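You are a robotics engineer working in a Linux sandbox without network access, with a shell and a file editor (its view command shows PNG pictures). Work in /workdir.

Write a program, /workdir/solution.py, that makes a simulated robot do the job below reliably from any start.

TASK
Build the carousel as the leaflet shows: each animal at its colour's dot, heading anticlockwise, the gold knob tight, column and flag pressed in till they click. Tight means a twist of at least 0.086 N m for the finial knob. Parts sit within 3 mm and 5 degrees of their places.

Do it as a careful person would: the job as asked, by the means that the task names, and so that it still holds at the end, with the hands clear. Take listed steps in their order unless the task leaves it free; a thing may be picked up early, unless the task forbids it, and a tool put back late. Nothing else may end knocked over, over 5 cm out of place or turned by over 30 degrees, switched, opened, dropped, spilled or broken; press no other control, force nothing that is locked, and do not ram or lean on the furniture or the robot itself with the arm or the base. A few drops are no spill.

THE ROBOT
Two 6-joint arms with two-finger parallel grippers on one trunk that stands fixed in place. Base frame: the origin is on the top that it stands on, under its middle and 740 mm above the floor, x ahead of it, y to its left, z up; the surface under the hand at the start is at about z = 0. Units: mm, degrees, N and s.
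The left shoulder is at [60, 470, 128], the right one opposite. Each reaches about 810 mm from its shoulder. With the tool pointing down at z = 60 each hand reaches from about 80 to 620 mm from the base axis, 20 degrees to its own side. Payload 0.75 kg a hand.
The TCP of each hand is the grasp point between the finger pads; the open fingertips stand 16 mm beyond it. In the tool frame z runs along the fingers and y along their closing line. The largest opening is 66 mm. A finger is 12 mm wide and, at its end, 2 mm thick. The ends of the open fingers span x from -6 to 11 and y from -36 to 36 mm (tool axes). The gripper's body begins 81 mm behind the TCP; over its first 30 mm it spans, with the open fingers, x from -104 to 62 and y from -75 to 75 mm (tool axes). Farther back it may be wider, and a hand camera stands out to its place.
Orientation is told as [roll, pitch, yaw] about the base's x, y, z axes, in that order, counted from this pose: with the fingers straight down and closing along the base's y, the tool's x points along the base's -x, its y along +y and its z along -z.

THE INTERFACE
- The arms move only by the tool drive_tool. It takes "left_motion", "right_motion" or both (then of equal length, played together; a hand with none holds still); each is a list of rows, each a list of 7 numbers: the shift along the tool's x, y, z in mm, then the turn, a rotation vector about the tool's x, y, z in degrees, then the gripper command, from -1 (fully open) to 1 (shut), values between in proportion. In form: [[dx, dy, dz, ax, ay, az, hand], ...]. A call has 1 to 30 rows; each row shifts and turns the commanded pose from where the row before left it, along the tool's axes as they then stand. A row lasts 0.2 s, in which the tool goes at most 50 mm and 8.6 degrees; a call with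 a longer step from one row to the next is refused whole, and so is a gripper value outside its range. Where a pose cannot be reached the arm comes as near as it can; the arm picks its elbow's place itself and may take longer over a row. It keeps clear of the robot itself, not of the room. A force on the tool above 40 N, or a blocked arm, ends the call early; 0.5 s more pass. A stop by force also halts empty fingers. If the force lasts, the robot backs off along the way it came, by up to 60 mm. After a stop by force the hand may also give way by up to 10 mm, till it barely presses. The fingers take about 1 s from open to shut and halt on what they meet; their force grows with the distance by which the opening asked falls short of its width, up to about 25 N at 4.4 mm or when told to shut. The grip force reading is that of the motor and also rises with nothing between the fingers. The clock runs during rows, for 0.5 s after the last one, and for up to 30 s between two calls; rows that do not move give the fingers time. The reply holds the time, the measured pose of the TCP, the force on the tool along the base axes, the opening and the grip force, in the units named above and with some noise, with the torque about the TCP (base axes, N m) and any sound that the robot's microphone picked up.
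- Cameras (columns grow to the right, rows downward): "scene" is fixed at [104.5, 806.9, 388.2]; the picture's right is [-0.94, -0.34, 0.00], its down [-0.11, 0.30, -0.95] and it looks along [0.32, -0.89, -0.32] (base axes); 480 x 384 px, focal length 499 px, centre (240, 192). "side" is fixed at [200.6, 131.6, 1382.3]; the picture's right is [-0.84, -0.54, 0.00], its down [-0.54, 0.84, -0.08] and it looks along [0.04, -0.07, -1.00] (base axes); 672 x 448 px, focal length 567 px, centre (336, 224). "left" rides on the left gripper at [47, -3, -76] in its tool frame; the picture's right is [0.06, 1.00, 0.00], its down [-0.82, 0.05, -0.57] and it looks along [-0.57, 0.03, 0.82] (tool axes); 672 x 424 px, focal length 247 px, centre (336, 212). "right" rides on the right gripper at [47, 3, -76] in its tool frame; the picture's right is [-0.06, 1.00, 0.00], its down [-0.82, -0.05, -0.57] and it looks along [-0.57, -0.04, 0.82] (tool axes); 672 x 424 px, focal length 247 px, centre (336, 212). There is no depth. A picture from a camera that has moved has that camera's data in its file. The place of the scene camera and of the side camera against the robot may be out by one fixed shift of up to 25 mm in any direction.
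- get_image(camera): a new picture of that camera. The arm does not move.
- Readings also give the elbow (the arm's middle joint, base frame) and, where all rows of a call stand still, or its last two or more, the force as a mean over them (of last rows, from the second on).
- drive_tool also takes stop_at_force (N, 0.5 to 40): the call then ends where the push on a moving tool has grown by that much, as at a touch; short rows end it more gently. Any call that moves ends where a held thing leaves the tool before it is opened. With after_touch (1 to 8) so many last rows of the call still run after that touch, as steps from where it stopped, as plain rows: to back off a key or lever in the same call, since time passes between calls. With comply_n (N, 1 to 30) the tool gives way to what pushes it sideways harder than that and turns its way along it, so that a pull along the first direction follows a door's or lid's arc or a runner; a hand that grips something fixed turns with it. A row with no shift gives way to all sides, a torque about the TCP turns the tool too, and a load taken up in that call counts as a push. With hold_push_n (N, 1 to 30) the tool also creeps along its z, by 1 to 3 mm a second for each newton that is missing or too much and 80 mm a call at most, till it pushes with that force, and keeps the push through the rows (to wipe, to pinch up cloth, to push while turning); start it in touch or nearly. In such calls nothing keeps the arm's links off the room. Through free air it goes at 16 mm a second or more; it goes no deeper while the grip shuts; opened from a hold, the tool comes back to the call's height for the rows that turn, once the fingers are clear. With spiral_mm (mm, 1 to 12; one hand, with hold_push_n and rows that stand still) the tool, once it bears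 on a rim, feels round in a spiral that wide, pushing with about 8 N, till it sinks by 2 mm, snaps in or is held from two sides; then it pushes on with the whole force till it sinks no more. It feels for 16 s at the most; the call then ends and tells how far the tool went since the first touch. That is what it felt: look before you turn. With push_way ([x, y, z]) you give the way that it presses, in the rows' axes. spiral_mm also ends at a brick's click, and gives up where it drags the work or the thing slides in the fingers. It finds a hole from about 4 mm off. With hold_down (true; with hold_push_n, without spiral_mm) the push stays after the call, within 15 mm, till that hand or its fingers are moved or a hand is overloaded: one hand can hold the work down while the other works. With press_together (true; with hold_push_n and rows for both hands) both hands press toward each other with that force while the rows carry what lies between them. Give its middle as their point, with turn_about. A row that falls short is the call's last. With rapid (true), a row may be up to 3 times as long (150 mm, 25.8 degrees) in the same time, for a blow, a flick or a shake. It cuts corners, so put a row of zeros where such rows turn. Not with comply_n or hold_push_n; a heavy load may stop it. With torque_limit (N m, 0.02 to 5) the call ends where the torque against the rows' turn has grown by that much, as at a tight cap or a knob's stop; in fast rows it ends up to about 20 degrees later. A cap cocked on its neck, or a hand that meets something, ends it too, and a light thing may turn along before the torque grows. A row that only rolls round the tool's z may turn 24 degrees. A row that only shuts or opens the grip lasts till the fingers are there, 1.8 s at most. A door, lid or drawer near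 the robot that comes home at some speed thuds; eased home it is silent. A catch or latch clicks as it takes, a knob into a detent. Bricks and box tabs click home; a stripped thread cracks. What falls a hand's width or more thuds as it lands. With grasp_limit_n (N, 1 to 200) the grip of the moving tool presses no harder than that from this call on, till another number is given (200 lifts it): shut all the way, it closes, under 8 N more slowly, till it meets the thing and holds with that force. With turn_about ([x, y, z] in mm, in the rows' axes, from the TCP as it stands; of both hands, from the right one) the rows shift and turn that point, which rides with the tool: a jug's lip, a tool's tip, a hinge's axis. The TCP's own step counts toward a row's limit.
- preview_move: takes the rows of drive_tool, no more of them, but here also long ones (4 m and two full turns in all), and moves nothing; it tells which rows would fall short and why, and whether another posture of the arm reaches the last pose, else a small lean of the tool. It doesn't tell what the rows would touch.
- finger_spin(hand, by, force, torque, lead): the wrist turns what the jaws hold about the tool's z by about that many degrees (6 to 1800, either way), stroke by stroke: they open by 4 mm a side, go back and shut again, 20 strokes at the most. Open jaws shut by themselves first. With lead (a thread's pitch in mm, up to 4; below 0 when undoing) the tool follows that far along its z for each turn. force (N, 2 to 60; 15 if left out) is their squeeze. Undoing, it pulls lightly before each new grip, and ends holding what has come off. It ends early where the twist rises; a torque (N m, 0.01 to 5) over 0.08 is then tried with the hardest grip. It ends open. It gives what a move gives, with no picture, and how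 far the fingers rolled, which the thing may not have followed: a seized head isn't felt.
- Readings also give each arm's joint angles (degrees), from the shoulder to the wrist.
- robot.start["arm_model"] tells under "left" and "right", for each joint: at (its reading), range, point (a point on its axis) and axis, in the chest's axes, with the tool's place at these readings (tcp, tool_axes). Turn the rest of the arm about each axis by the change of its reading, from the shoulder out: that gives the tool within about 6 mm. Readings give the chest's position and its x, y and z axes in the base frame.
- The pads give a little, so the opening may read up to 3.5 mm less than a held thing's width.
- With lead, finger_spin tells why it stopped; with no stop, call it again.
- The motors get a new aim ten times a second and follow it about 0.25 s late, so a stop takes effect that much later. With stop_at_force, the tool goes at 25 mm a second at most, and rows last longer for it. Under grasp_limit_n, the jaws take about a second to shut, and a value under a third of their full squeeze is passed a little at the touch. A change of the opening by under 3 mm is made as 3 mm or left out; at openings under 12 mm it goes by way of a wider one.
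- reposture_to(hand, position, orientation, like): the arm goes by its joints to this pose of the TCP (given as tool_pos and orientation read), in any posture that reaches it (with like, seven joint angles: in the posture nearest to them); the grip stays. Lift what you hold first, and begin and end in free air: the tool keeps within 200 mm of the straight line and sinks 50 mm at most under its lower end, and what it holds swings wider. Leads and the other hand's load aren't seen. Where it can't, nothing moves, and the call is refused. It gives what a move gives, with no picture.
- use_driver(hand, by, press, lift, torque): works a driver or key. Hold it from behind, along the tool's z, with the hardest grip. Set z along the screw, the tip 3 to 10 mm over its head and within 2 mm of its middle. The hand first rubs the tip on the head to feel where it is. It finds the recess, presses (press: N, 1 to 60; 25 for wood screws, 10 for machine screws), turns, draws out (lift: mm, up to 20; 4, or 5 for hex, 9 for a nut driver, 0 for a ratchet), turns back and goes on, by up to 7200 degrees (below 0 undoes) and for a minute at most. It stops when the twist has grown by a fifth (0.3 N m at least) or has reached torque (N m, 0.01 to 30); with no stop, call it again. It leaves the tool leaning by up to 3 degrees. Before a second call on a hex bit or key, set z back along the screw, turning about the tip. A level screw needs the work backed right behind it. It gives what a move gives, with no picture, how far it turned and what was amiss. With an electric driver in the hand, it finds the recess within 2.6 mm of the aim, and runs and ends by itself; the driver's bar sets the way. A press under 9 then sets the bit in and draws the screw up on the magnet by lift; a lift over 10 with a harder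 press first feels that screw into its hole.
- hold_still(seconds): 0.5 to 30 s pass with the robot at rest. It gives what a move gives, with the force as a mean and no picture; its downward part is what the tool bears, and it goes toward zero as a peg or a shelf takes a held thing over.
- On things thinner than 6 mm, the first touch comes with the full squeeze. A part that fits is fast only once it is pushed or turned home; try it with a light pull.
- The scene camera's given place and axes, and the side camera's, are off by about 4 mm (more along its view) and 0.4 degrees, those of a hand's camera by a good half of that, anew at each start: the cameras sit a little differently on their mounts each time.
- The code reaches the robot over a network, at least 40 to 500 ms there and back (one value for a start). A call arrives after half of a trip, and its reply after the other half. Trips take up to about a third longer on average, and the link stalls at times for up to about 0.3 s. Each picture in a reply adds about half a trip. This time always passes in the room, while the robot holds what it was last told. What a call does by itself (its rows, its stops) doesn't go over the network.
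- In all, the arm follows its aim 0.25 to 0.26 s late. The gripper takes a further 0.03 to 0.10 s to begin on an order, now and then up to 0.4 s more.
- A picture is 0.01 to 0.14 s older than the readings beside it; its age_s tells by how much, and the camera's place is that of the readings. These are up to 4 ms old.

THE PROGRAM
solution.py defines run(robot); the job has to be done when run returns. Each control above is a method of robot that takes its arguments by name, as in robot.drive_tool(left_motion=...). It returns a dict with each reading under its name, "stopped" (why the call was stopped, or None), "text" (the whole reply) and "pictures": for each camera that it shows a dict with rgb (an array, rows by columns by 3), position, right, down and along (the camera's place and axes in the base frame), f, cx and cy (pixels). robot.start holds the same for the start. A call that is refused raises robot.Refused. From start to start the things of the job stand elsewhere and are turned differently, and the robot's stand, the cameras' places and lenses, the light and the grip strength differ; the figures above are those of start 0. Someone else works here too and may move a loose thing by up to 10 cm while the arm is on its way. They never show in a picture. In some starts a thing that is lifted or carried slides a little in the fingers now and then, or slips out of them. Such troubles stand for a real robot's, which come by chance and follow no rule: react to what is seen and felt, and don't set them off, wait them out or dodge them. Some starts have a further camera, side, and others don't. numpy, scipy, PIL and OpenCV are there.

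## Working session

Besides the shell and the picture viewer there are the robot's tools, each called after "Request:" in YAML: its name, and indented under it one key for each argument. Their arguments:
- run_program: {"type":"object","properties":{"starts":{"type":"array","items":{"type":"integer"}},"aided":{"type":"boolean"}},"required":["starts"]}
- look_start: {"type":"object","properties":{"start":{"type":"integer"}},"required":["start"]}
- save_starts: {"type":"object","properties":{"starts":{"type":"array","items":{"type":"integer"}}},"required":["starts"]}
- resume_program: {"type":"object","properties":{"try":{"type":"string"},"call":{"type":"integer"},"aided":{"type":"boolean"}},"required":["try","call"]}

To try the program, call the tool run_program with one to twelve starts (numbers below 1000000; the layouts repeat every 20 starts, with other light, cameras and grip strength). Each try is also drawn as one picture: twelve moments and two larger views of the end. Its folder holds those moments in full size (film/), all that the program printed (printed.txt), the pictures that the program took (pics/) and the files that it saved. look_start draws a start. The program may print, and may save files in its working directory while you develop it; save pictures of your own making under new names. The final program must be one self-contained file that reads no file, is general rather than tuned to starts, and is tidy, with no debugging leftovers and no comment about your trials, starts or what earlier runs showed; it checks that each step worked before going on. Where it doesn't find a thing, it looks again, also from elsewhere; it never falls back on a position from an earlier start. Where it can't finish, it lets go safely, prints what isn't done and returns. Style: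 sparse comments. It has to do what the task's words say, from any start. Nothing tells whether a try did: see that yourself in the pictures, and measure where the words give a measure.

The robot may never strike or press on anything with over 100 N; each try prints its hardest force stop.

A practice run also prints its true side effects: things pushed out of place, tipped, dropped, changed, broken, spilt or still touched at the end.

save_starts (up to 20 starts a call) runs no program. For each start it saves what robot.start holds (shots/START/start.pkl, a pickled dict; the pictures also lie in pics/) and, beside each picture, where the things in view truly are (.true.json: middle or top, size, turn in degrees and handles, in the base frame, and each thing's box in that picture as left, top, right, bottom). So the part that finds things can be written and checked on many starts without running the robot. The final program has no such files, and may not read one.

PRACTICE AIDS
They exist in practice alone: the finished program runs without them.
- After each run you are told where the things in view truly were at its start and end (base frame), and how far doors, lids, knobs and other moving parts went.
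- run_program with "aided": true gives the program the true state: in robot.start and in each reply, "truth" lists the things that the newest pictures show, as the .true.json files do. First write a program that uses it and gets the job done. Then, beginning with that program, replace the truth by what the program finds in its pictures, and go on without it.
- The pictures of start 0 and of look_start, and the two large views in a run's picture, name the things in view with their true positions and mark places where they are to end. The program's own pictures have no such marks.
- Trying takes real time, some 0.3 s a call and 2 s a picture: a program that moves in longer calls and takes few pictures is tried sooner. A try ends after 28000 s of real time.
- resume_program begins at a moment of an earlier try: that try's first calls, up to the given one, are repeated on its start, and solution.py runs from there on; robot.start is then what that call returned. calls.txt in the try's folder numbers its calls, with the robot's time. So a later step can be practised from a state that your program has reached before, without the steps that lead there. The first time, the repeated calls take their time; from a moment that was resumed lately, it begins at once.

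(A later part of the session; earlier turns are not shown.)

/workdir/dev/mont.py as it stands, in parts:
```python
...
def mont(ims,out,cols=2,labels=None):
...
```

Request:
run_program:
  starts: [260,261,264,265,269,274,276,279,263,272,278,271]

```text
start 260: the program ran to its end; ended at 1271 s after 831 calls; force stops 0; side effects: none; picture: runs/034_start260/film.png
truly, at the start (base frame, mm): carousel plinth middle [298.0, 32.0, 20.0], turned 169.0 degrees; wooden elephant middle [254.0, 356.0, 37.0], turned -92.0 degrees; wooden tiger middle [249.0, 250.0, 37.0], turned -92.0 degrees; wooden turtle middle [319.0, 355.0, 33.0], turned -92.0 degrees; wooden tapir middle [314.0, 244.0, 36.0], turned -92.0 degrees; striped pole middle [405.0, 383.0, 63.0], turned 178.0 degrees; striped pole middle [403.0, 327.0, 63.0], turned 178.0 degrees; striped pole middle [400.0, 271.0, 63.0], turned 178.0 degrees; striped pole middle [398.0, 215.0, 63.0], turned 178.0 degrees; carousel canopy middle [354.0, -298.0, 24.0], turned -177.0 degrees; centre column middle [251.0, -185.0, 82.0], turned -97.0 degrees; finial knob middle [223.0, -262.0, 16.0], turned 173.0 degrees; pennant flag middle [224.0, -347.0, 28.0], turned -97.0 degrees; carousel parts tray middle [323.0, -274.0, 10.0], turned -97.0 degrees; carousel parts tray middle [332.0, 302.0, 13.0], turned -92.0 degrees; carousel leaflet middle [595.0, 15.0, 133.0], turned -91.0 degrees
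truly, at the end (base frame, mm): carousel plinth middle [292.0, 31.0, 20.0], turned 168.0 degrees; wooden elephant middle [299.0, 86.0, 55.0], turned 168.0 degrees; wooden tiger middle [238.0, 42.0, 55.0], turned -102.0 degrees; wooden turtle middle [283.0, -23.0, 51.0], turned -12.0 degrees; wooden tapir middle [347.0, 23.0, 54.0], turned 78.0 degrees; striped pole middle [251.0, 94.0, 81.0], turned 119.0 degrees; striped pole middle [355.0, 72.0, 81.0], turned 136.0 degrees; striped pole middle [229.0, -10.0, 81.0], turned 124.0 degrees; striped pole middle [333.0, -32.0, 81.0], turned 108.0 degrees; carousel canopy middle [292.0, 30.0, 145.0], turned 169.0 degrees; centre column middle [292.0, 31.0, 100.0], turned -103.0 degrees; finial knob middle [292.0, 31.0, 177.0], turned 174.0 degrees; pennant flag middle [296.0, 39.0, 206.0], turned 64.0 degrees; carousel parts tray middle [323.0, -274.0, 10.0], turned -97.0 degrees; carousel parts tray middle [331.0, 302.0, 13.0], turned -92.0 degrees
the carousel is built

start 261: the program ran to its end; ended at 1695 s after 1054 calls; force stops 0; side effects: none; picture: runs/034_start261/film.png
truly, at the start (base frame, mm): carousel plinth middle [322.0, 47.0, 20.0], turned -22.0 degrees; wooden elephant middle [242.0, 361.0, 37.0], turned -90.0 degrees; wooden tiger middle [242.0, 255.0, 37.0], turned -90.0 degrees; wooden turtle middle [307.0, 362.0, 33.0], turned -90.0 degrees; wooden tapir middle [307.0, 251.0, 36.0], turned -90.0 degrees; striped pole middle [392.0, 394.0, 63.0], turned 180.0 degrees; striped pole middle [392.0, 338.0, 63.0], turned 180.0 degrees; striped pole middle [392.0, 282.0, 63.0], turned 180.0 degrees; striped pole middle [392.0, 226.0, 63.0], turned 180.0 degrees;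 carousel canopy middle [347.0, -281.0, 24.0], turned -177.0 degrees; centre column middle [244.0, -167.0, 82.0], turned -97.0 degrees; finial knob middle [216.0, -245.0, 16.0], turned 173.0 degrees; pennant flag middle [216.0, -329.0, 28.0], turned -97.0 degrees; carousel parts tray middle [316.0, -257.0, 10.0], turned -97.0 degrees; carousel parts tray middle [322.0, 310.0, 13.0], turned -90.0 degrees; carousel leaflet middle [588.0, 42.0, 133.0], turned -93.0 degrees
truly, at the end (base frame, mm): carousel plinth middle [320.0, 36.0, 20.0], turned -22.0 degrees; wooden elephant middle [303.0, -17.0, 55.0], turned -22.0 degrees; wooden tiger middle [371.0, 15.0, 55.0], turned 68.0 degrees; wooden turtle middle [339.0, 88.0, 51.0], turned 158.0 degrees; wooden tapir middle [268.0, 53.0, 54.0], turned -112.0 degrees; striped pole middle [291.0, 105.0, 81.0], turned 139.0 degrees; striped pole middle [251.0, 7.0, 81.0], turned 139.0 degrees; striped pole middle [389.0, 65.0, 81.0], turned 151.0 degrees; striped pole middle [349.0, -33.0, 81.0], turned 165.0 degrees; carousel canopy middle [320.0, 36.0, 145.0], turned -113.0 degrees; centre column middle [320.0, 36.0, 100.0], turned -114.0 degrees; finial knob middle [320.0, 36.0, 177.0], turned -65.0 degrees; pennant flag middle [319.0, 45.0, 206.0], turned 98.0 degrees; carousel parts tray middle [322.0, 310.0, 13.0], turned -90.0 degrees; carousel parts tray middle [316.0, -257.0, 10.0], turned -97.0 degrees
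trouble: the tapir does not go in
trouble: the hand has no room to put the tapir in
trouble: the flag does not show over its place
the carousel is built

start 264: the program ran to its end; ended at 1327 s after 823 calls; force stops 0; side effects: none; picture: runs/034_start264/film.png
truly, at the start (base frame, mm): carousel plinth middle [290.0, 69.0, 20.0], turned 105.0 degrees; wooden elephant middle [242.0, 411.0, 37.0], turned -90.0 degrees; wooden tiger middle [242.0, 305.0, 37.0], turned -90.0 degrees; wooden turtle middle [307.0, 412.0, 33.0], turned -90.0 degrees; wooden tapir middle [307.0, 301.0, 36.0], turned -90.0 degrees; striped pole middle [392.0, 444.0, 63.0], turned 180.0 degrees; striped pole middle [392.0, 388.0, 63.0], turned 180.0 degrees; striped pole middle [392.0, 332.0, 63.0], turned 180.0 degrees; striped pole middle [392.0, 276.0, 63.0], turned 180.0 degrees; carousel canopy middle [347.0, -207.0, 24.0], turned -168.0 degrees; centre column middle [228.0, -111.0, 82.0], turned -88.0 degrees; finial knob middle [213.0, -191.0, 16.0], turned -178.0 degrees; pennant flag middle [225.0, -275.0, 28.0], turned -88.0 degrees; carousel parts tray middle [313.0, -188.0, 10.0], turned -88.0 degrees; carousel parts tray middle [322.0, 360.0, 13.0], turned -90.0 degrees; carousel leaflet middle [586.0, 80.0, 133.0], turned -87.0 degrees
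truly, at the end (base frame, mm): carousel plinth middle [291.0, 68.0, 20.0], turned 104.0 degrees; wooden elephant middle [344.0, 85.0, 55.0], turned 104.0 degrees; wooden tiger middle [278.0, 121.0, 55.0], turned -166.0 degrees; wooden turtle middle [238.0, 52.0, 51.0], turned -77.0 degrees; wooden tapir middle [309.0, 16.0, 54.0], turned 14.0 degrees; striped pole middle [227.0, 107.0, 81.0], turned 130.0 degrees; striped pole middle [330.0, 132.0, 81.0], turned 146.0 degrees; striped pole middle [253.0, 3.0, 81.0], turned 177.0 degrees; striped pole middle [355.0, 29.0, 81.0], turned 55.0 degrees; carousel canopy middle [291.0, 67.0, 145.0], turned -77.0 degrees; centre column middle [291.0, 68.0, 100.0], turned -77.0 degrees; finial knob middle [291.0, 68.0, 177.0], turned -171.0 degrees; pennant flag middle [289.0, 77.0, 206.0], turned 104.0 degrees; carousel parts tray middle [322.0, 360.0, 13.0], turned -90.0 degrees; carousel parts tray middle [313.0, -188.0, 10.0], turned -88.0 degrees
the carousel is built

start 265: the program ran to its end; ended at 1373 s after 858 calls; force stops 0; side effects: none; picture: runs/034_start265/film.png
truly, at the start (base frame, mm): carousel plinth middle [253.0, 78.0, 20.0], turned -15.0 degrees; wooden elephant middle [249.0, 404.0, 37.0], turned -89.0 degrees; wooden tiger middle [251.0, 299.0, 37.0], turned -89.0 degrees; wooden turtle middle [314.0, 408.0, 33.0], turned -89.0 degrees; wooden tapir middle [316.0, 296.0, 36.0], turned -89.0 degrees; striped pole middle [398.0, 441.0, 63.0], turned -179.0 degrees; striped pole middle [399.0, 385.0, 63.0], turned -179.0 degrees; striped pole middle [401.0, 329.0, 63.0], turned -179.0 degrees; striped pole middle [402.0, 273.0, 63.0], turned -179.0 degrees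; carousel canopy middle [343.0, -229.0, 24.0], turned -170.0 degrees; centre column middle [227.0, -130.0, 82.0], turned -90.0 degrees; finial knob middle [209.0, -210.0, 16.0], turned -180.0 degrees; pennant flag middle [220.0, -294.0, 28.0], turned -90.0 degrees; carousel parts tray middle [309.0, -209.0, 10.0], turned -90.0 degrees; carousel leaflet middle [588.0, 105.0, 133.0], turned -91.0 degrees; carousel parts tray middle [330.0, 356.0, 13.0], turned -89.0 degrees
truly, at the end (base frame, mm): carousel plinth middle [250.0, 74.0, 20.0], turned -17.0 degrees; wooden elephant middle [238.0, 20.0, 55.0], turned -17.0 degrees; wooden tiger middle [302.0, 59.0, 55.0], turned 73.0 degrees; wooden turtle middle [263.0, 127.0, 51.0], turned 162.0 degrees; wooden tapir middle [196.0, 86.0, 54.0], turned -107.0 degrees; striped pole middle [214.0, 140.0, 81.0], turned 126.0 degrees; striped pole middle [316.0, 109.0, 81.0], turned 113.0 degrees; striped pole middle [184.0, 39.0, 81.0], turned 132.0 degrees; striped pole middle [285.0, 8.0, 81.0], turned 55.0 degrees; carousel canopy middle [249.0, 74.0, 145.0], turned -107.0 degrees; centre column middle [250.0, 74.0, 100.0], turned -108.0 degrees; finial knob middle [250.0, 74.0, 177.0], turned -178.0 degrees; pennant flag middle [248.0, 83.0, 206.0], turned 104.0 degrees; carousel parts tray middle [330.0, 356.0, 13.0], turned -89.0 degrees; carousel parts tray middle [309.0, -209.0, 10.0], turned -90.0 degrees
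the carousel is built

start 269: the program ran to its end; ended at 1441 s after 906 calls; force stops 0; side effects: none; picture: runs/034_start269/film.png
truly, at the start (base frame, mm): carousel plinth middle [340.0, 36.0, 20.0], turned 36.0 degrees; wooden elephant middle [242.0, 361.0, 37.0], turned -90.0 degrees; wooden tiger middle [242.0, 255.0, 37.0], turned -90.0 degrees; wooden turtle middle [307.0, 362.0, 33.0], turned -90.0 degrees; wooden tapir middle [307.0, 251.0, 36.0], turned -90.0 degrees; striped pole middle [392.0, 394.0, 63.0], turned 180.0 degrees; striped pole middle [392.0, 338.0, 63.0], turned 180.0 degrees; striped pole middle [392.0, 282.0, 63.0], turned 180.0 degrees; striped pole middle [392.0, 226.0, 63.0], turned 180.0 degrees; carousel canopy middle [345.0, -275.0, 24.0], turned -171.0 degrees; centre column middle [230.0, -173.0, 82.0], turned -91.0 degrees; finial knob middle [211.0, -253.0, 16.0], turned 179.0 degrees; pennant flag middle [220.0, -337.0, 28.0], turned -91.0 degrees; carousel parts tray middle [311.0, -254.0, 10.0], turned -91.0 degrees; carousel parts tray middle [322.0, 310.0, 13.0], turned -90.0 degrees; carousel leaflet middle [593.0, -16.0, 133.0], turned -91.0 degrees
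truly, at the end (base frame, mm): carousel plinth middle [335.0, 33.0, 20.0], turned 36.0 degrees; wooden elephant middle [371.0, -8.0, 55.0], turned 36.0 degrees; wooden tiger middle [379.0, 65.0, 55.0], turned 126.0 degrees; wooden turtle middle [301.0, 76.0, 51.0], turned -144.0 degrees; wooden tapir middle [293.0, -2.0, 54.0], turned -54.0 degrees; striped pole middle [347.0, 108.0, 81.0], turned 137.0 degrees; striped pole middle [261.0, 45.0, 81.0], turned 124.0 degrees; striped pole middle [409.0, 21.0, 81.0], turned 124.0 degrees; striped pole middle [323.0, -41.0, 81.0], turned 172.0 degrees; carousel canopy middle [335.0, 33.0, 145.0], turned -144.0 degrees; centre column middle [335.0, 33.0, 100.0], turned -54.0 degrees; finial knob middle [335.0, 33.0, 177.0], turned -56.0 degrees; pennant flag middle [334.0, 42.0, 206.0], turned 94.0 degrees; carousel parts tray middle [310.0, -255.0, 10.0], turned -91.0 degrees; carousel parts tray middle [322.0, 310.0, 13.0], turned -90.0 degrees
the carousel is built

start 274: the program ran to its end; ended at 1269 s after 945 calls; force stops 0; side effects: none; picture: runs/034_start274/film.png
truly, at the start (base frame, mm): carousel plinth middle [349.0, 41.0, 20.0], turned 152.0 degrees; wooden elephant middle [249.0, 352.0, 37.0], turned -91.0 degrees; wooden tiger middle [248.0, 247.0, 37.0], turned -91.0 degrees; wooden turtle middle [314.0, 353.0, 33.0], turned -91.0 degrees; wooden tapir middle [313.0, 242.0, 36.0], turned -91.0 degrees; striped pole middle [399.0, 384.0, 63.0], turned 179.0 degrees; striped pole middle [399.0, 328.0, 63.0], turned 179.0 degrees; striped pole middle [398.0, 272.0, 63.0], turned 179.0 degrees; striped pole middle [397.0, 216.0, 63.0], turned 179.0 degrees; carousel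 canopy middle [332.0, -271.0, 24.0], turned -174.0 degrees; centre column middle [224.0, -162.0, 82.0], turned -94.0 degrees; finial knob middle [200.0, -241.0, 16.0], turned 176.0 degrees; pennant flag middle [204.0, -325.0, 28.0], turned -94.0 degrees; carousel parts tray middle [328.0, 301.0, 13.0], turned -91.0 degrees; carousel parts tray middle [299.0, -248.0, 10.0], turned -94.0 degrees; carousel leaflet middle [589.0, -1.0, 133.0], turned -88.0 degrees
truly, at the end (base frame, mm): carousel plinth middle [344.0, 40.0, 20.0], turned 152.0 degrees; wooden elephant middle [366.0, 91.0, 55.0], turned 151.0 degrees; wooden tiger middle [295.0, 66.0, 55.0], turned -118.0 degrees; wooden turtle middle [320.0, -10.0, 51.0], turned -28.0 degrees; wooden tapir middle [395.0, 17.0, 54.0], turned 62.0 degrees; striped pole middle [323.0, 112.0, 81.0], turned 134.0 degrees; striped pole middle [272.0, 19.0, 81.0], turned 145.0 degrees; striped pole middle [416.0, 61.0, 81.0], turned 150.0 degrees; striped pole middle [366.0, -32.0, 81.0], turned 166.0 degrees; carousel canopy middle [344.0, 40.0, 145.0], turned -29.0 degrees; centre column middle [344.0, 40.0, 100.0], turned -120.0 degrees; finial knob middle [344.0, 40.0, 177.0], turned -78.0 degrees; pennant flag middle [344.0, 49.0, 206.0], turned 92.0 degrees; carousel parts tray middle [300.0, -248.0, 10.0], turned -94.0 degrees; carousel parts tray middle [328.0, 301.0, 13.0], turned -91.0 degrees
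trouble: the tiger does not go home
trouble: the tiger does not go home
the carousel is built

start 276: the program ran to its end; ended at 1397 s after 951 calls; force stops 0; side effects: none; picture: runs/034_start276/film.png
truly, at the start (base frame, mm): carousel plinth middle [322.0, 4.0, 20.0], turned -164.0 degrees; wooden elephant middle [257.0, 358.0, 37.0], turned -90.0 degrees; wooden tiger middle [258.0, 252.0, 37.0], turned -90.0 degrees; wooden turtle middle [322.0, 360.0, 33.0], turned -90.0 degrees; wooden tapir middle [323.0, 248.0, 36.0], turned -90.0 degrees; striped pole middle [407.0, 392.0, 63.0], turned -180.0 degrees; striped pole middle [407.0, 336.0, 63.0], turned -180.0 degrees; striped pole middle [408.0, 280.0, 63.0], turned -180.0 degrees; striped pole middle [408.0, 224.0, 63.0], turned -180.0 degrees; carousel canopy middle [356.0, -270.0, 24.0], turned -170.0 degrees; centre column middle [240.0, -170.0, 82.0], turned -90.0 degrees; finial knob middle [222.0, -250.0, 16.0], turned 180.0 degrees; pennant flag middle [232.0, -334.0, 28.0], turned -90.0 degrees; carousel parts tray middle [322.0, -250.0, 10.0], turned -90.0 degrees; carousel parts tray middle [337.0, 307.0, 13.0], turned -90.0 degrees; carousel leaflet middle [587.0, 35.0, 133.0], turned -92.0 degrees
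truly, at the end (base frame, mm): carousel plinth middle [323.0, -6.0, 20.0], turned -166.0 degrees; wooden elephant middle [305.0, 46.0, 55.0], turned -166.0 degrees; wooden tiger middle [269.0, -20.0, 55.0], turned -76.0 degrees; wooden turtle middle [339.0, -59.0, 51.0], turned 14.0 degrees; wooden tapir middle [375.0, 11.0, 54.0], turned 105.0 degrees; striped pole middle [258.0, 32.0, 81.0], turned 133.0 degrees; striped pole middle [361.0, 58.0, 81.0], turned 129.0 degrees; striped pole middle [284.0, -70.0, 81.0], turned 164.0 degrees; striped pole middle [387.0, -44.0, 81.0], turned 76.0 degrees; carousel canopy middle [323.0, -6.0, 145.0], turned -166.0 degrees; centre column middle [323.0, -6.0, 100.0], turned -77.0 degrees; finial knob middle [323.0, -6.0, 177.0], turned 179.0 degrees; pennant flag middle [327.0, 2.0, 206.0], turned 58.0 degrees; carousel parts tray middle [337.0, 307.0, 13.0], turned -90.0 degrees; carousel parts tray middle [321.0, -251.0, 10.0], turned -90.0 degrees
trouble: the turtle is not where it was
trouble: the canopy is not where it was
the carousel is built

start 279: the program ran to its end; ended at 1304 s after 811 calls; force stops 0; side effects: none; picture: runs/034_start279/film.png
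truly, at the start (base frame, mm): carousel plinth middle [275.0, 33.0, 20.0], turned -79.0 degrees; wooden elephant middle [246.0, 346.0, 37.0], turned -92.0 degrees; wooden tiger middle [243.0, 240.0, 37.0], turned -92.0 degrees; wooden turtle middle [311.0, 346.0, 33.0], turned -92.0 degrees; wooden tapir middle [308.0, 234.0, 36.0], turned -92.0 degrees; striped pole middle [396.0, 375.0, 63.0], turned 178.0 degrees; striped pole middle [395.0, 319.0, 63.0], turned 178.0 degrees; striped pole middle [394.0, 263.0, 63.0], turned 178.0 degrees; striped pole middle [392.0, 207.0, 63.0], turned 178.0 degrees; carousel canopy middle [348.0, -260.0, 24.0], turned -162.0 degrees; centre column middle [220.0, -176.0, 82.0], turned -82.0 degrees; finial knob middle [212.0, -257.0, 16.0], turned -172.0 degrees; pennant flag middle [233.0, -339.0, 28.0], turned -82.0 degrees; carousel parts tray middle [324.0, 293.0, 13.0], turned -92.0 degrees; carousel parts tray middle [311.0, -244.0, 10.0], turned -82.0 degrees; carousel leaflet middle [584.0, 44.0, 133.0], turned -92.0 degrees
truly, at the end (base frame, mm): carousel plinth middle [271.0, 36.0, 20.0], turned -79.0 degrees; wooden elephant middle [218.0, 21.0, 55.0], turned -78.0 degrees; wooden tiger middle [281.0, -18.0, 55.0], turned 11.0 degrees; wooden turtle middle [324.0, 49.0, 51.0], turned 101.0 degrees; wooden tapir middle [256.0, 89.0, 54.0], turned -168.0 degrees; striped pole middle [208.0, 78.0, 81.0], turned 137.0 degrees; striped pole middle [312.0, 98.0, 81.0], turned 129.0 degrees; striped pole middle [229.0, -26.0, 81.0], turned 163.0 degrees; striped pole middle [333.0, -6.0, 81.0], turned 100.0 degrees; carousel canopy middle [270.0, 36.0, 145.0], turned -170.0 degrees; centre column middle [271.0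, 36.0, 100.0], turned -79.0 degrees; finial knob middle [271.0, 36.0, 177.0], turned -176.0 degrees; pennant flag middle [274.0, 44.0, 206.0], turned 69.0 degrees; carousel parts tray middle [324.0, 293.0, 13.0], turned -91.0 degrees; carousel parts tray middle [312.0, -244.0, 10.0], turned -82.0 degrees
the carousel is built

start 263: the program ran to its end; ended at 1323 s after 898 calls; force stops 1, the hardest at 53 N; side effects: none; picture: runs/034_start263/film.png
truly, at the start (base frame, mm): carousel plinth middle [346.0, 40.0, 20.0], turned 75.0 degrees; wooden elephant middle [242.0, 361.0, 37.0], turned -90.0 degrees; wooden tiger middle [242.0, 255.0, 37.0], turned -90.0 degrees; wooden turtle middle [307.0, 362.0, 33.0], turned -90.0 degrees; wooden tapir middle [307.0, 251.0, 36.0], turned -90.0 degrees; striped pole middle [392.0, 394.0, 63.0], turned 180.0 degrees; striped pole middle [392.0, 338.0, 63.0], turned 180.0 degrees; striped pole middle [392.0, 282.0, 63.0], turned 180.0 degrees; striped pole middle [392.0, 226.0, 63.0], turned 180.0 degrees; carousel canopy middle [353.0, -274.0, 24.0], turned -166.0 degrees; centre column middle [230.0, -183.0, 82.0], turned -86.0 degrees; finial knob middle [218.0, -264.0, 16.0], turned -176.0 degrees; pennant flag middle [235.0, -347.0, 28.0], turned -86.0 degrees; carousel parts tray middle [322.0, 310.0, 13.0], turned -90.0 degrees; carousel parts tray middle [318.0, -256.0, 10.0], turned -86.0 degrees; carousel leaflet middle [589.0, 70.0, 133.0], turned -89.0 degrees
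truly, at the end (base frame, mm): carousel plinth middle [348.0, 38.0, 20.0], turned 75.0 degrees; wooden elephant middle [403.0, 28.0, 55.0], turned 75.0 degrees; wooden tiger middle [362.0, 91.0, 55.0], turned 165.0 degrees; wooden turtle middle [294.0, 50.0, 51.0], turned -105.0 degrees; wooden tapir middle [338.0, -16.0, 54.0], turned -15.0 degrees; striped pole middle [311.0, 103.0, 81.0], turned 132.0 degrees; striped pole middle [284.0, 0.0, 81.0], turned 142.0 degrees; striped pole middle [413.0, 75.0, 81.0], turned 149.0 degrees; striped pole middle [386.0, -27.0, 81.0], turned 178.0 degrees; carousel canopy middle [348.0, 37.0, 145.0], turned 165.0 degrees; centre column middle [348.0, 38.0, 100.0], turned -104.0 degrees; finial knob middle [348.0, 38.0, 177.0], turned 49.0 degrees; pennant flag middle [352.0, 46.0, 206.0], turned 67.0 degrees; carousel parts tray middle [322.0, 310.0, 13.0], turned -90.0 degrees; carousel parts tray middle [317.0, -258.0, 10.0], turned -85.0 degrees
trouble: the canopy does not go home
the carousel is built

start 272: the program ran to its end; ended at 1312 s after 881 calls; force stops 0; side effects: none; picture: runs/034_start272/film.png
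truly, at the start (base frame, mm): carousel plinth middle [318.0, 13.0, 20.0], turned 178.0 degrees; wooden elephant middle [264.0, 357.0, 37.0], turned -94.0 degrees; wooden tiger middle [257.0, 251.0, 37.0], turned -94.0 degrees; wooden turtle middle [329.0, 354.0, 33.0], turned -94.0 degrees; wooden tapir middle [322.0, 243.0, 36.0], turned -94.0 degrees; striped pole middle [415.0, 380.0, 63.0], turned 176.0 degrees; striped pole middle [412.0, 324.0, 63.0], turned 176.0 degrees; striped pole middle [408.0, 269.0, 63.0], turned 176.0 degrees; striped pole middle [405.0, 213.0, 63.0], turned 176.0 degrees; carousel canopy middle [347.0, -259.0, 24.0], turned -159.0 degrees; centre column middle [213.0, -183.0, 82.0], turned -79.0 degrees; finial knob middle [211.0, -265.0, 16.0], turned -169.0 degrees; pennant flag middle [237.0, -345.0, 28.0], turned -79.0 degrees; carousel parts tray middle [340.0, 301.0, 13.0], turned -94.0 degrees; carousel parts tray middle [309.0, -246.0, 10.0], turned -79.0 degrees; carousel leaflet middle [597.0, 30.0, 133.0], turned -90.0 degrees
truly, at the end (base frame, mm): carousel plinth middle [313.0, 15.0, 20.0], turned 175.0 degrees; wooden elephant middle [314.0, 71.0, 55.0], turned 175.0 degrees; wooden tiger middle [258.0, 20.0, 55.0], turned -95.0 degrees; wooden turtle middle [311.0, -40.0, 51.0], turned -6.0 degrees; wooden tapir middle [368.0, 14.0, 54.0], turned 84.0 degrees; striped pole middle [265.0, 73.0, 81.0], turned 122.0 degrees; striped pole middle [371.0, 63.0, 81.0], turned 126.0 degrees; striped pole middle [256.0, -33.0, 81.0], turned 129.0 degrees; striped pole middle [361.0, -42.0, 81.0], turned 113.0 degrees; carousel canopy middle [313.0, 15.0, 145.0], turned -96.0 degrees; centre column middle [313.0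, 15.0, 100.0], turned -94.0 degrees; finial knob middle [313.0, 15.0, 177.0], turned 179.0 degrees; pennant flag middle [318.0, 23.0, 206.0], turned 55.0 degrees; carousel parts tray middle [309.0, -246.0, 10.0], turned -79.0 degrees; carousel parts tray middle [340.0, 301.0, 13.0], turned -93.0 degrees
the carousel is built

start 278: the program ran to its end; ended at 1648 s after 963 calls; force stops 0; side effects: none; picture: runs/034_start278/film.png
truly, at the start (base frame, mm): carousel plinth middle [323.0, 30.0, 20.0], turned -17.0 degrees; wooden elephant middle [242.0, 361.0, 37.0], turned -90.0 degrees; wooden tiger middle [242.0, 255.0, 37.0], turned -90.0 degrees; wooden turtle middle [307.0, 362.0, 33.0], turned -90.0 degrees; wooden tapir middle [307.0, 251.0, 36.0], turned -90.0 degrees; striped pole middle [392.0, 394.0, 63.0], turned 180.0 degrees; striped pole middle [392.0, 338.0, 63.0], turned 180.0 degrees; striped pole middle [392.0, 282.0, 63.0], turned 180.0 degrees; striped pole middle [392.0, 226.0, 63.0], turned 180.0 degrees; carousel canopy middle [358.0, -280.0, 24.0], turned -169.0 degrees; centre column middle [240.0, -182.0, 82.0], turned -89.0 degrees; finial knob middle [224.0, -262.0, 16.0], turned -179.0 degrees; pennant flag middle [235.0, -346.0, 28.0], turned -89.0 degrees; carousel parts tray middle [324.0, -261.0, 10.0], turned -89.0 degrees; carousel parts tray middle [322.0, 310.0, 13.0], turned -90.0 degrees; carousel leaflet middle [585.0, 21.0, 133.0], turned -91.0 degrees
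truly, at the end (base frame, mm): carousel plinth middle [318.0, 25.0, 20.0], turned -17.0 degrees; wooden elephant middle [306.0, -29.0, 55.0], turned -17.0 degrees; wooden tiger middle [370.0, 9.0, 55.0], turned 73.0 degrees; wooden turtle middle [331.0, 78.0, 51.0], turned 163.0 degrees; wooden tapir middle [264.0, 37.0, 54.0], turned -107.0 degrees; striped pole middle [282.0, 91.0, 81.0], turned 131.0 degrees; striped pole middle [251.0, -10.0, 81.0], turned 147.0 degrees; striped pole middle [384.0, 60.0, 81.0], turned 121.0 degrees; striped pole middle [353.0, -41.0, 81.0], turned 179.0 degrees; carousel canopy middle [318.0, 25.0, 145.0], turned -107.0 degrees; centre column middle [318.0, 25.0, 100.0], turned -108.0 degrees; finial knob middle [318.0, 25.0, 177.0], turned 142.0 degrees; pennant flag middle [323.0, 32.0, 206.0], turned 56.0 degrees; carousel parts tray middle [322.0, 310.0, 13.0], turned -90.0 degrees; carousel parts tray middle [324.0, -261.0, 10.0], turned -89.0 degrees
trouble: the tapir does not go in
trouble: the hand has no room to put the tapir in
the carousel is built

start 271: the program ran to its end; ended at 1899 s after 1212 calls; force stops 0; side effects: none; picture: runs/034_start271/film.png
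truly, at the start (base frame, mm): carousel plinth middle [200.0, 91.0, 20.0], turned -99.0 degrees; wooden elephant middle [211.0, 400.0, 37.0], turned -91.0 degrees; wooden tiger middle [209.0, 294.0, 37.0], turned -91.0 degrees; wooden turtle middle [276.0, 400.0, 33.0], turned -91.0 degrees; wooden tapir middle [273.0, 289.0, 36.0], turned -91.0 degrees; striped pole middle [361.0, 430.0, 63.0], turned 179.0 degrees; striped pole middle [360.0, 374.0, 63.0], turned 179.0 degrees; striped pole middle [359.0, 318.0, 63.0], turned 179.0 degrees; striped pole middle [358.0, 262.0, 63.0], turned 179.0 degrees; carousel canopy middle [284.0, -224.0, 24.0], turned -170.0 degrees; centre column middle [168.0, -124.0, 82.0], turned -90.0 degrees; finial knob middle [150.0, -204.0, 16.0], turned -180.0 degrees; pennant flag middle [161.0, -288.0, 28.0], turned -90.0 degrees; carousel parts tray middle [290.0, 348.0, 13.0], turned -91.0 degrees; carousel leaflet middle [547.0, 80.0, 133.0], turned -90.0 degrees; carousel parts tray middle [250.0, -204.0, 10.0], turned -90.0 degrees
truly, at the end (base frame, mm): carousel plinth middle [202.0, 84.0, 20.0], turned -99.0 degrees; wooden elephant middle [147.0, 89.0, 55.0], turned -99.0 degrees; wooden tiger middle [193.0, 29.0, 55.0], turned -9.0 degrees; wooden turtle middle [256.0, 77.0, 51.0], turned 81.0 degrees; wooden tapir middle [207.0, 139.0, 54.0], turned 171.0 degrees; striped pole middle [158.0, 145.0, 81.0], turned 118.0 degrees; striped pole middle [263.0, 128.0, 81.0], turned 124.0 degrees; striped pole middle [141.0, 41.0, 81.0], turned 139.0 degrees; striped pole middle [246.0, 23.0, 81.0], turned 32.0 degrees; carousel canopy middle [202.0, 84.0, 145.0], turned 170.0 degrees; centre column middle [202.0,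 84.0, 100.0], turned -101.0 degrees; finial knob middle [202.0, 84.0, 177.0], turned -179.0 degrees; pennant flag middle [199.0, 93.0, 206.0], turned 110.0 degrees; carousel parts tray middle [289.0, 347.0, 13.0], turned -91.0 degrees; carousel parts tray middle [250.0, -204.0, 10.0], turned -90.0 degrees; carousel leaflet middle [547.0, 80.0, 133.0], turned -90.0 degrees
trouble: the tapir does not go in
trouble: the tapir does not go in
trouble: the tapir is not held as it seemed
trouble: the tapir does not go in
trouble: the tapir does not go in
the carousel is built
```

```bash
cd /workdir; md5sum solution.py dev/v13/solution_new.py runs/034_start260/solution.py; cat dev/chk.py; head -c 900 /tmp/e027.txt; cat dev/mont.py; ls runs/034_start260/film
```

```text
f1090f7b66639347ad986a27844f35e5  solution.py
f1090f7b66639347ad986a27844f35e5  dev/v13/solution_new.py
f1090f7b66639347ad986a27844f35e5  runs/034_start260/solution.py
"end poses (copied from the run's reply) against the seats: name: plinth, elephant, tiger, turtle, tapir, 4 poles, canopy, column, knob, flag"
import sys,numpy as np
def rz(d): a=np.radians(d); return np.array([[np.cos(a),-np.sin(a)],[np.sin(a),np.cos(a)]])
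w=lambda d,p=360:(d+p/2)%p-p/2
for line in open(sys.argv[1]):
    n,rest=line.split(':'); R=[list(map(float,x.split())) for x in rest.split(';')]
    p=np.array(R[0][:2]); y=R[0][3]; out=[]
    loc=lambda r:rz(-y)@(np.array(r[:2])-p)
    for name,r,k,z in zip(('ele','tig','tur','tap'),R[1:5],(3,0,1,2),(55,55,51,54)):
        l=rz(-90*k)@loc(r); out.append('%s r%.0f t%.0f z%+.0f y%+.0f'%(name,l[0]-55,l[1],r[2]-z,w(r[3]-y-90*k-90)))
    pe=[min(np.hypot(*(loc(r)-rz(90*k+45)@[75,0])) for k in range(4)) for r in R[5:9]]
    c,col,kn,fl=R[9:13]; fo=np.array(fl[:2])-rz(fl[3])@[8.8,0]
    print(n,'|'.join(out),'| poles %.1f z%+.0f'%(max(pe),max(r[2] for r in R[5:9])-81),'| can %.1f z%+.0f y%+.0f'%(np.hypot(*loc(c)),c[2]-145,w(c[3]-y,90)),'| col %.1f z%+.0f y%+.0f'%(np.hypot(*loc(col)),col[2]-100,w(col[3]-y,90)),'| knob %.1f z%+.0f'%(np.hypot(*loc(kn)),kn[2]-177),'| flag %.1f z%+.0f'%(np.hypot(*(fo-p)),fl[2]-206))
241:323 45 20 -23;306 -7 55 -23;374 24 55 67;343 97 51 157;271 63 54 -113;295 115 81;254 17 81;393 73 81;351 -24 81;323 45 145 -113;323 45 100 -113;323 45 177;322 54 206 97
223:344 38 20 75;398 28 55 76;358 91 55 165;290 49 51 -105;334 -16 54 -15;307 103 81;279 1 81;409 75 81;381 -27 81;344 37 145 164;344 38 100 -103;344 38 177;348 46 206 61
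225:253 74 20 -14;243 19 55 -15;306 60 55 75;264 127 51 166;198 84 54 -105;215 138 81;317 111 81;188 36 81;291 9 81;253 73 145 -105;253 74 100 -104;253 74 177;250 82 206 106
249:335 35 20 36;370 -6 55 36;379 68 55 125;301 79 51 -144;292 0 54 -54;347 109 81;261 48 81;409 23 81;322 -39 81;334 35 145 -144;335 35 100 -146;335 35 177;334 44 206 94
230:248 -60 20 -15;238 -114 55 -15;301 -74 55 75;260 -6 51 164;194 -49 54 -105;212 6 81;314 -23 81;183 -97 81;285 -125 81;249 -60 145 -106;248 -60 100 -104;248 -60 177;254 -53 206 52
234:348 39 20 151;371 89 55 import sys,cv2,numpy as np
def mont(ims,out,cols=2,labels=None):
    h=max(i.shape[0] for i in ims);w=max(i.shape[1] for i in ims)
    L=[]
    for k,i in enumerate(ims):
        c=np.zeros((h,w,3),np.uint8);c[:i.shape[0],:i.shape[1]]=i
        if labels: cv2.putText(c,str(labels[k]),(4,16),0,.55,(255,0,255),2)
        L.append(c)
    while len(L)%cols: L.append(np.zeros_like(c))
    cv2.imwrite(out,np.vstack([np.hstack(L[i:i+cols]) for i in range(0,len(L),cols)]))
if __name__=='__main__':
    cols=int(sys.argv[1]); fs=sys.argv[2:]
    mont([cv2.imread(f) for f in fs],'/tmp/m.png',cols,[f.split('/')[-1][:-4] for f in fs])
00_0s.png
01_54s.png
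02_100s.png
03_155s.png
04_228s.png
05_321s.png
06_406s.png
07_558s.png
08_767s.png
09_949s.png
10_1111s.png
11_1271s.png
```

```bash
cd /workdir; cat > /tmp/e034.txt <<'EOF'
260:292 31 20 168;299 86 55 168;238 42 55 -102;283 -23 51 -12;347 23 54 78;251 94 81;355 72 81;229 -10 81;333 -32 81;292 30 145 169;292 31 100 -103;292 31 177;296 39 206 64
261:320 36 20 -22;303 -17 55 -22;371 15 55 68;339 88 51 158;268 53 54 -112;291 105 81;251 7 81;389 65 81;349 -33 81;320 36 145 -113;320 36 100 -114;320 36 177;319 45 206 98
264:291 68 20 104;344 85 55 104;278 121 55 -166;238 52 51 -77;309 16 54 14;227 107 81;330 132 81;253 3 81;355 29 81;291 67 145 -77;291 68 100 -77;291 68 177;289 77 206 104
265:250 74 20 -17;238 20 55 -17;302 59 55 73;263 127 51 162;196 86 54 -107;214 140 81;316 109 81;184 39 81;285 8 81;249 74 145 -107;250 74 100 -108;250 74 177;248 83 206 104
269:335 33 20 36;371 -8 55 36;379 65 55 126;301 76 51 -144;293 -2 54 -54;347 108 81;261 45 81;409 21 81;323 -41 81;335 33 145 -144;335 33 100 -54;335 33 177;334 42 206 94
274:344 40 20 152;366 91 55 151;295 66 55 -118;320 -10 51 -28;395 17 54 62;323 112 81;272 19 81;416 61 81;366 -32 81;344 40 145 -29;344 40 100 -120;344 40 177;344 49 206 92
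276:323 -6 20 -166;305 46 55 -166;269 -20 55 -76;339 -59 51 14;375 11 54 105;258 32 81;361 58 81;284 -70 81;387 -44 81;323 -6 145 -166;323 -6 100 -77;323 -6 177;327 2 206 58
279:271 36 20 -79;218 21 55 -78;281 -18 55 11;324 49 51 101;256 89 54 -168;208 78 81;312 98 81;229 -26 81;333 -6 81;270 36 145 -170;271 36 100 -79;271 36 177;274 44 206 69
263:348 38 20 75;403 28 55 75;362 91 55 165;294 50 51 -105;338 -16 54 -15;311 103 81;284 0 81;413 75 81;386 -27 81;348 37 145 165;348 38 100 -104;348 38 177;352 46 206 67
272:313 15 20 175;314 71 55 175;258 20 55 -95;311 -40 51 -6;368 14 54 84;265 73 81;371 63 81;256 -33 81;361 -42 81;313 15 145 -96;313 15 100 -94;313 15 177;318 23 206 55
278:318 25 20 -17;306 -29 55 -17;370 9 55 73;331 78 51 163;264 37 54 -107;282 91 81;251 -10 81;384 60 81;353 -41 81;318 25 145 -107;318 25 100 -108;318 25 177;323 32 206 56
271:202 84 20 -99;147 89 55 -99;193 29 55 -9;256 77 51 81;207 139 54 171;158 145 81;263 128 81;141 41 81;246 23 81;202 84 145 170;202 84 100 -101;202 84 177;199 93 206 110
EOF
python3 dev/chk.py /tmp/e034.txt
python3 - <<'EOF'
import cv2,glob,sys
sys.path.insert(0,'/workdir/dev')
from mont import mont
S=[260,261,264,265,269,274,276,279,263,272,278,271]
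ims=[cv2.resize(cv2.imread(sorted(glob.glob(f'/workdir/runs/034_start{s}/film/11_*'))[0]),(400,320),interpolation=cv2.INTER_AREA) for s in S]
mont(ims,'/tmp/m.png',4,S)
EOF
grep -n "#" solution.py | grep -v "^[0-9]*:# ---" ; grep -n -i "open(\|pickle\|truth\|dbg\|say(\|start [0-9]\|trial" solution.py | grep -v "hand.open\|self.open\|def open"; head -30 solution.py; tail -12 solution.py
```

```text
260 ele r0 t5 z+0 y+0|tig r0 t0 z+0 y+0|tur r-0 t2 z+0 y+0|tap r0 t4 z+0 y+0 | poles 0.2 z+0 | can 1.0 z+0 y+1 | col 0.0 z+0 y-1 | knob 0.0 z+0 | flag 0.2 z+0
261 ele r1 t4 z+0 y+0|tig r0 t-0 z+0 y+0|tur r0 t2 z+0 y+0|tap r-0 t4 z+0 y+0 | poles 0.3 z+0 | can 0.0 z+0 y-1 | col 0.0 z+0 y-2 | knob 0.0 z+0 | flag 0.4 z+0
264 ele r1 t4 z+0 y+0|tig r-0 t-0 z+0 y+0|tur r0 t3 z+0 y-1|tap r-0 t5 z+0 y+0 | poles 0.9 z+0 | can 1.0 z+0 y-1 | col 0.0 z+0 y-1 | knob 0.0 z+0 | flag 0.5 z+0
265 ele r0 t4 z+0 y+0|tig r-1 t1 z+0 y+0|tur r-1 t3 z+0 y-1|tap r0 t4 z+0 y+0 | poles 0.8 z+0 | can 1.0 z+0 y+0 | col 0.0 z+0 y-1 | knob 0.0 z+0 | flag 0.5 z+0
269 ele r-1 t5 z+0 y+0|tig r-1 t0 z+0 y+0|tur r-0 t2 z+0 y+0|tap r-0 t4 z+0 y+0 | poles 1.0 z+0 | can 0.0 z+0 y+0 | col 0.0 z+0 y+0 | knob 0.0 z+0 | flag 0.4 z+0
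274 ele r0 t5 z+0 y-1|tig r0 t0 z+0 y+0|tur r0 t2 z+0 y+0|tap r1 t4 z+0 y+0 | poles 1.0 z+0 | can 0.0 z+0 y-1 | col 0.0 z+0 y-2 | knob 0.0 z+0 | flag 0.4 z+0
276 ele r-0 t5 z+0 y+0|tig r1 t1 z+0 y+0|tur r0 t3 z+0 y+0|tap r-0 t4 z+0 y+1 | poles 0.9 z+0 | can 0.0 z+0 y+0 | col 0.0 z+0 y-1 | knob 0.0 z+0 | flag 0.9 z+0
279 ele r-0 t5 z+0 y+1|tig r-0 t-0 z+0 y+0|tur r-0 t3 z+0 y+0|tap r-0 t5 z+0 y+1 | poles 1.0 z+0 | can 1.0 z+0 y-1 | col 0.0 z+0 y+0 | knob 0.0 z+0 | flag 0.3 z+0
263 ele r1 t5 z+0 y+0|tig r-0 t0 z+0 y+0|tur r0 t2 z+0 y+0|tap r-0 t4 z+0 y+0 | poles 1.1 z+0 | can 1.0 z+0 y+0 | col 0.0 z+0 y+1 | knob 0.0 z+0 | flag 0.6 z+0
272 ele r1 t4 z+0 y+0|tig r0 t-0 z+0 y+0|tur r-0 t3 z+0 y-1|tap r-0 t4 z+0 y-1 | poles 0.6 z+0 | can 0.0 z+0 y-1 | col 0.0 z+0 y+1 | knob 0.0 z+0 | flag 0.8 z+0
278 ele r0 t4 z+0 y+0|tig r-1 t-0 z+0 y+0|tur r-1 t3 z+0 y+0|tap r0 t4 z+0 y+0 | poles 0.8 z+0 | can 0.0 z+0 y+0 | col 0.0 z+0 y-1 | knob 0.0 z+0 | flag 0.3 z+0
271 ele r0 t4 z+0 y+0|tig r1 t-0 z+0 y+0|tur r-1 t2 z+0 y+0|tap r0 t4 z+0 y+0 | poles 1.1 z+0 | can 0.0 z+0 y-1 | col 0.0 z+0 y-2 | knob 0.0 z+0 | flag 0.7 z+0
1797:            # The fingertips may have caught a wider step just below.
1380:    def trial(T):
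1392:    trials = [trial(T) for region in regions for T in scan(view, thing.pieces, *region, 6)]
1393:    trials += [trial(restriped(T, fit.slip)) for _, T, fit in trials if fit.slip]
1394:    if trials:
1395:        trials += [trial(max(trials, key=lambda t: t[0])[1] @ twin) for twin in kind.twins]
1396:        merit, T, fit = max(trials, key=lambda t: t[0])
"""Builds the wooden carousel.

Models of the parts are fitted to the colour borders in the hand cameras' pictures, and one Kalman filter holds
the parts' poses together with the arms' errors. One hand puts a part in while the other hand's camera watches.
"""
import contextlib
import functools
import itertools

import cv2
import numpy as np
from scipy.sparse.csgraph import dijkstra
from scipy.spatial import ConvexHull, cKDTree
from scipy.spatial.transform import Rotation

UP = np.array([0.0, 0.0, 1.0])
DOWN_POSE = np.diag([-1.0, 1.0, -1.0])


# ---------------------------------------------------------------- poses

def rot(vec):
    return cv2.Rodrigues(np.asarray(vec, float))[0]


def rotvec(R):
    return Rotation.from_matrix(R).as_rotvec()


def rz(deg):
            attempt(put_aside, rig, hand)
    for hand in rig.hands:
        any(attempt(park, hand) for _ in range(3))
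    undone = [part.name + (' (in place, but not fast)' if part.built else '') for part in rig.parts if not part.done]
    print('not done: ' + ', '.join(undone) if undone else 'the carousel is built')


def run(robot):
    rig = Rig(robot)
    lay_out(rig)
    attempt(assemble, rig)
    finish_up(rig)
```

View /tmp/m.png

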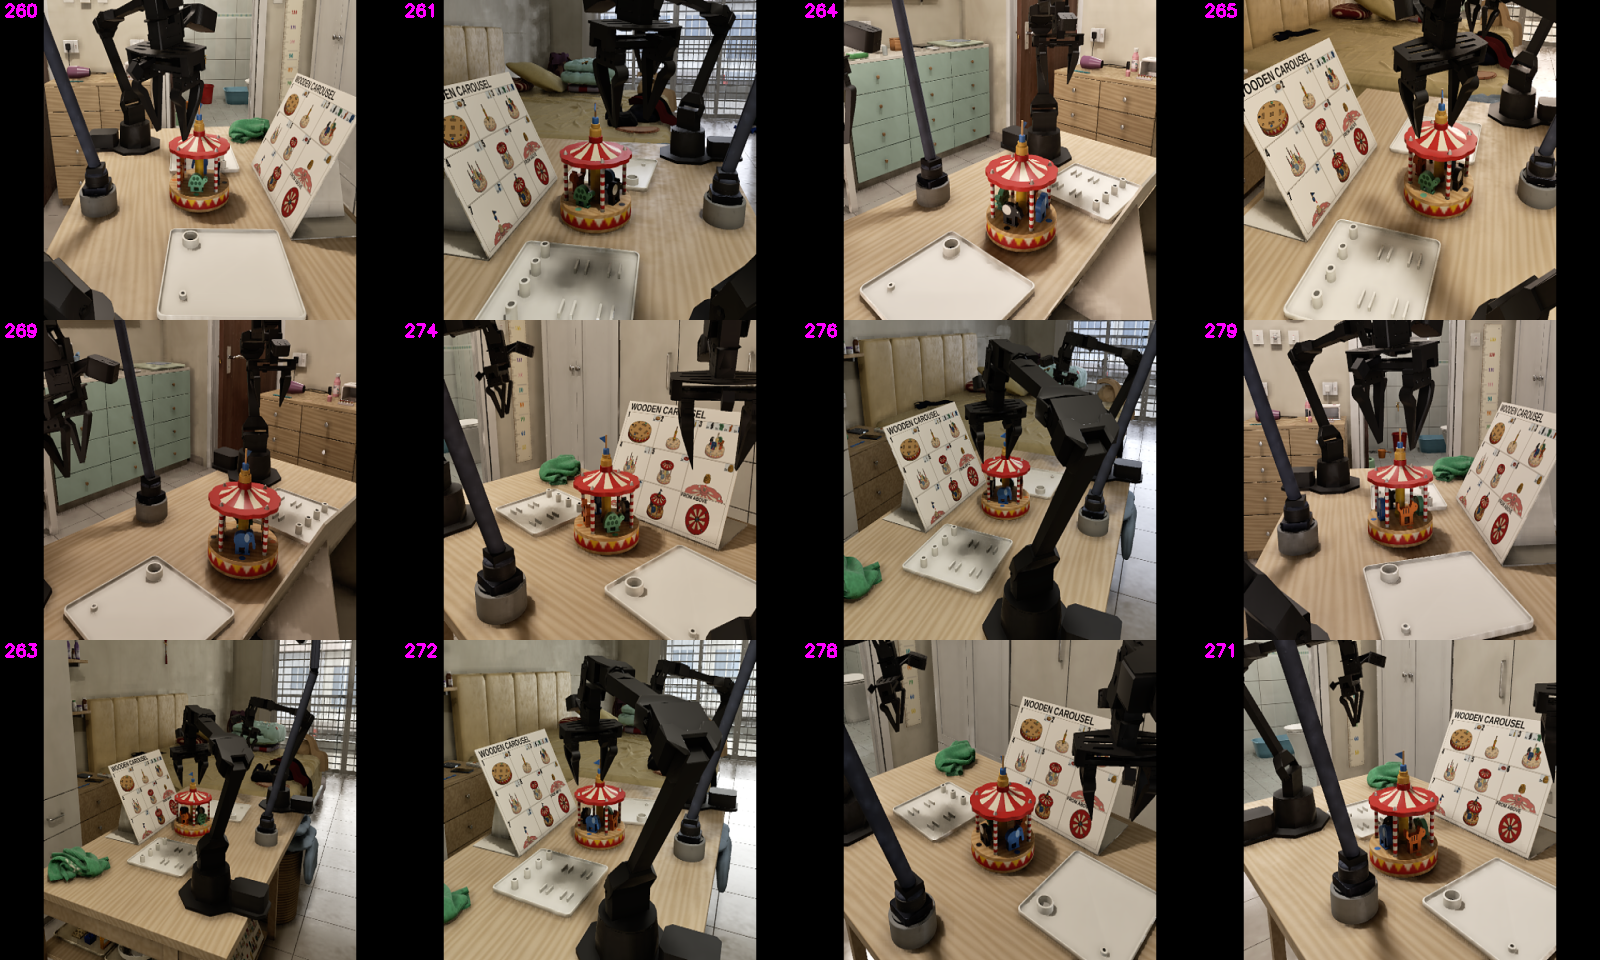

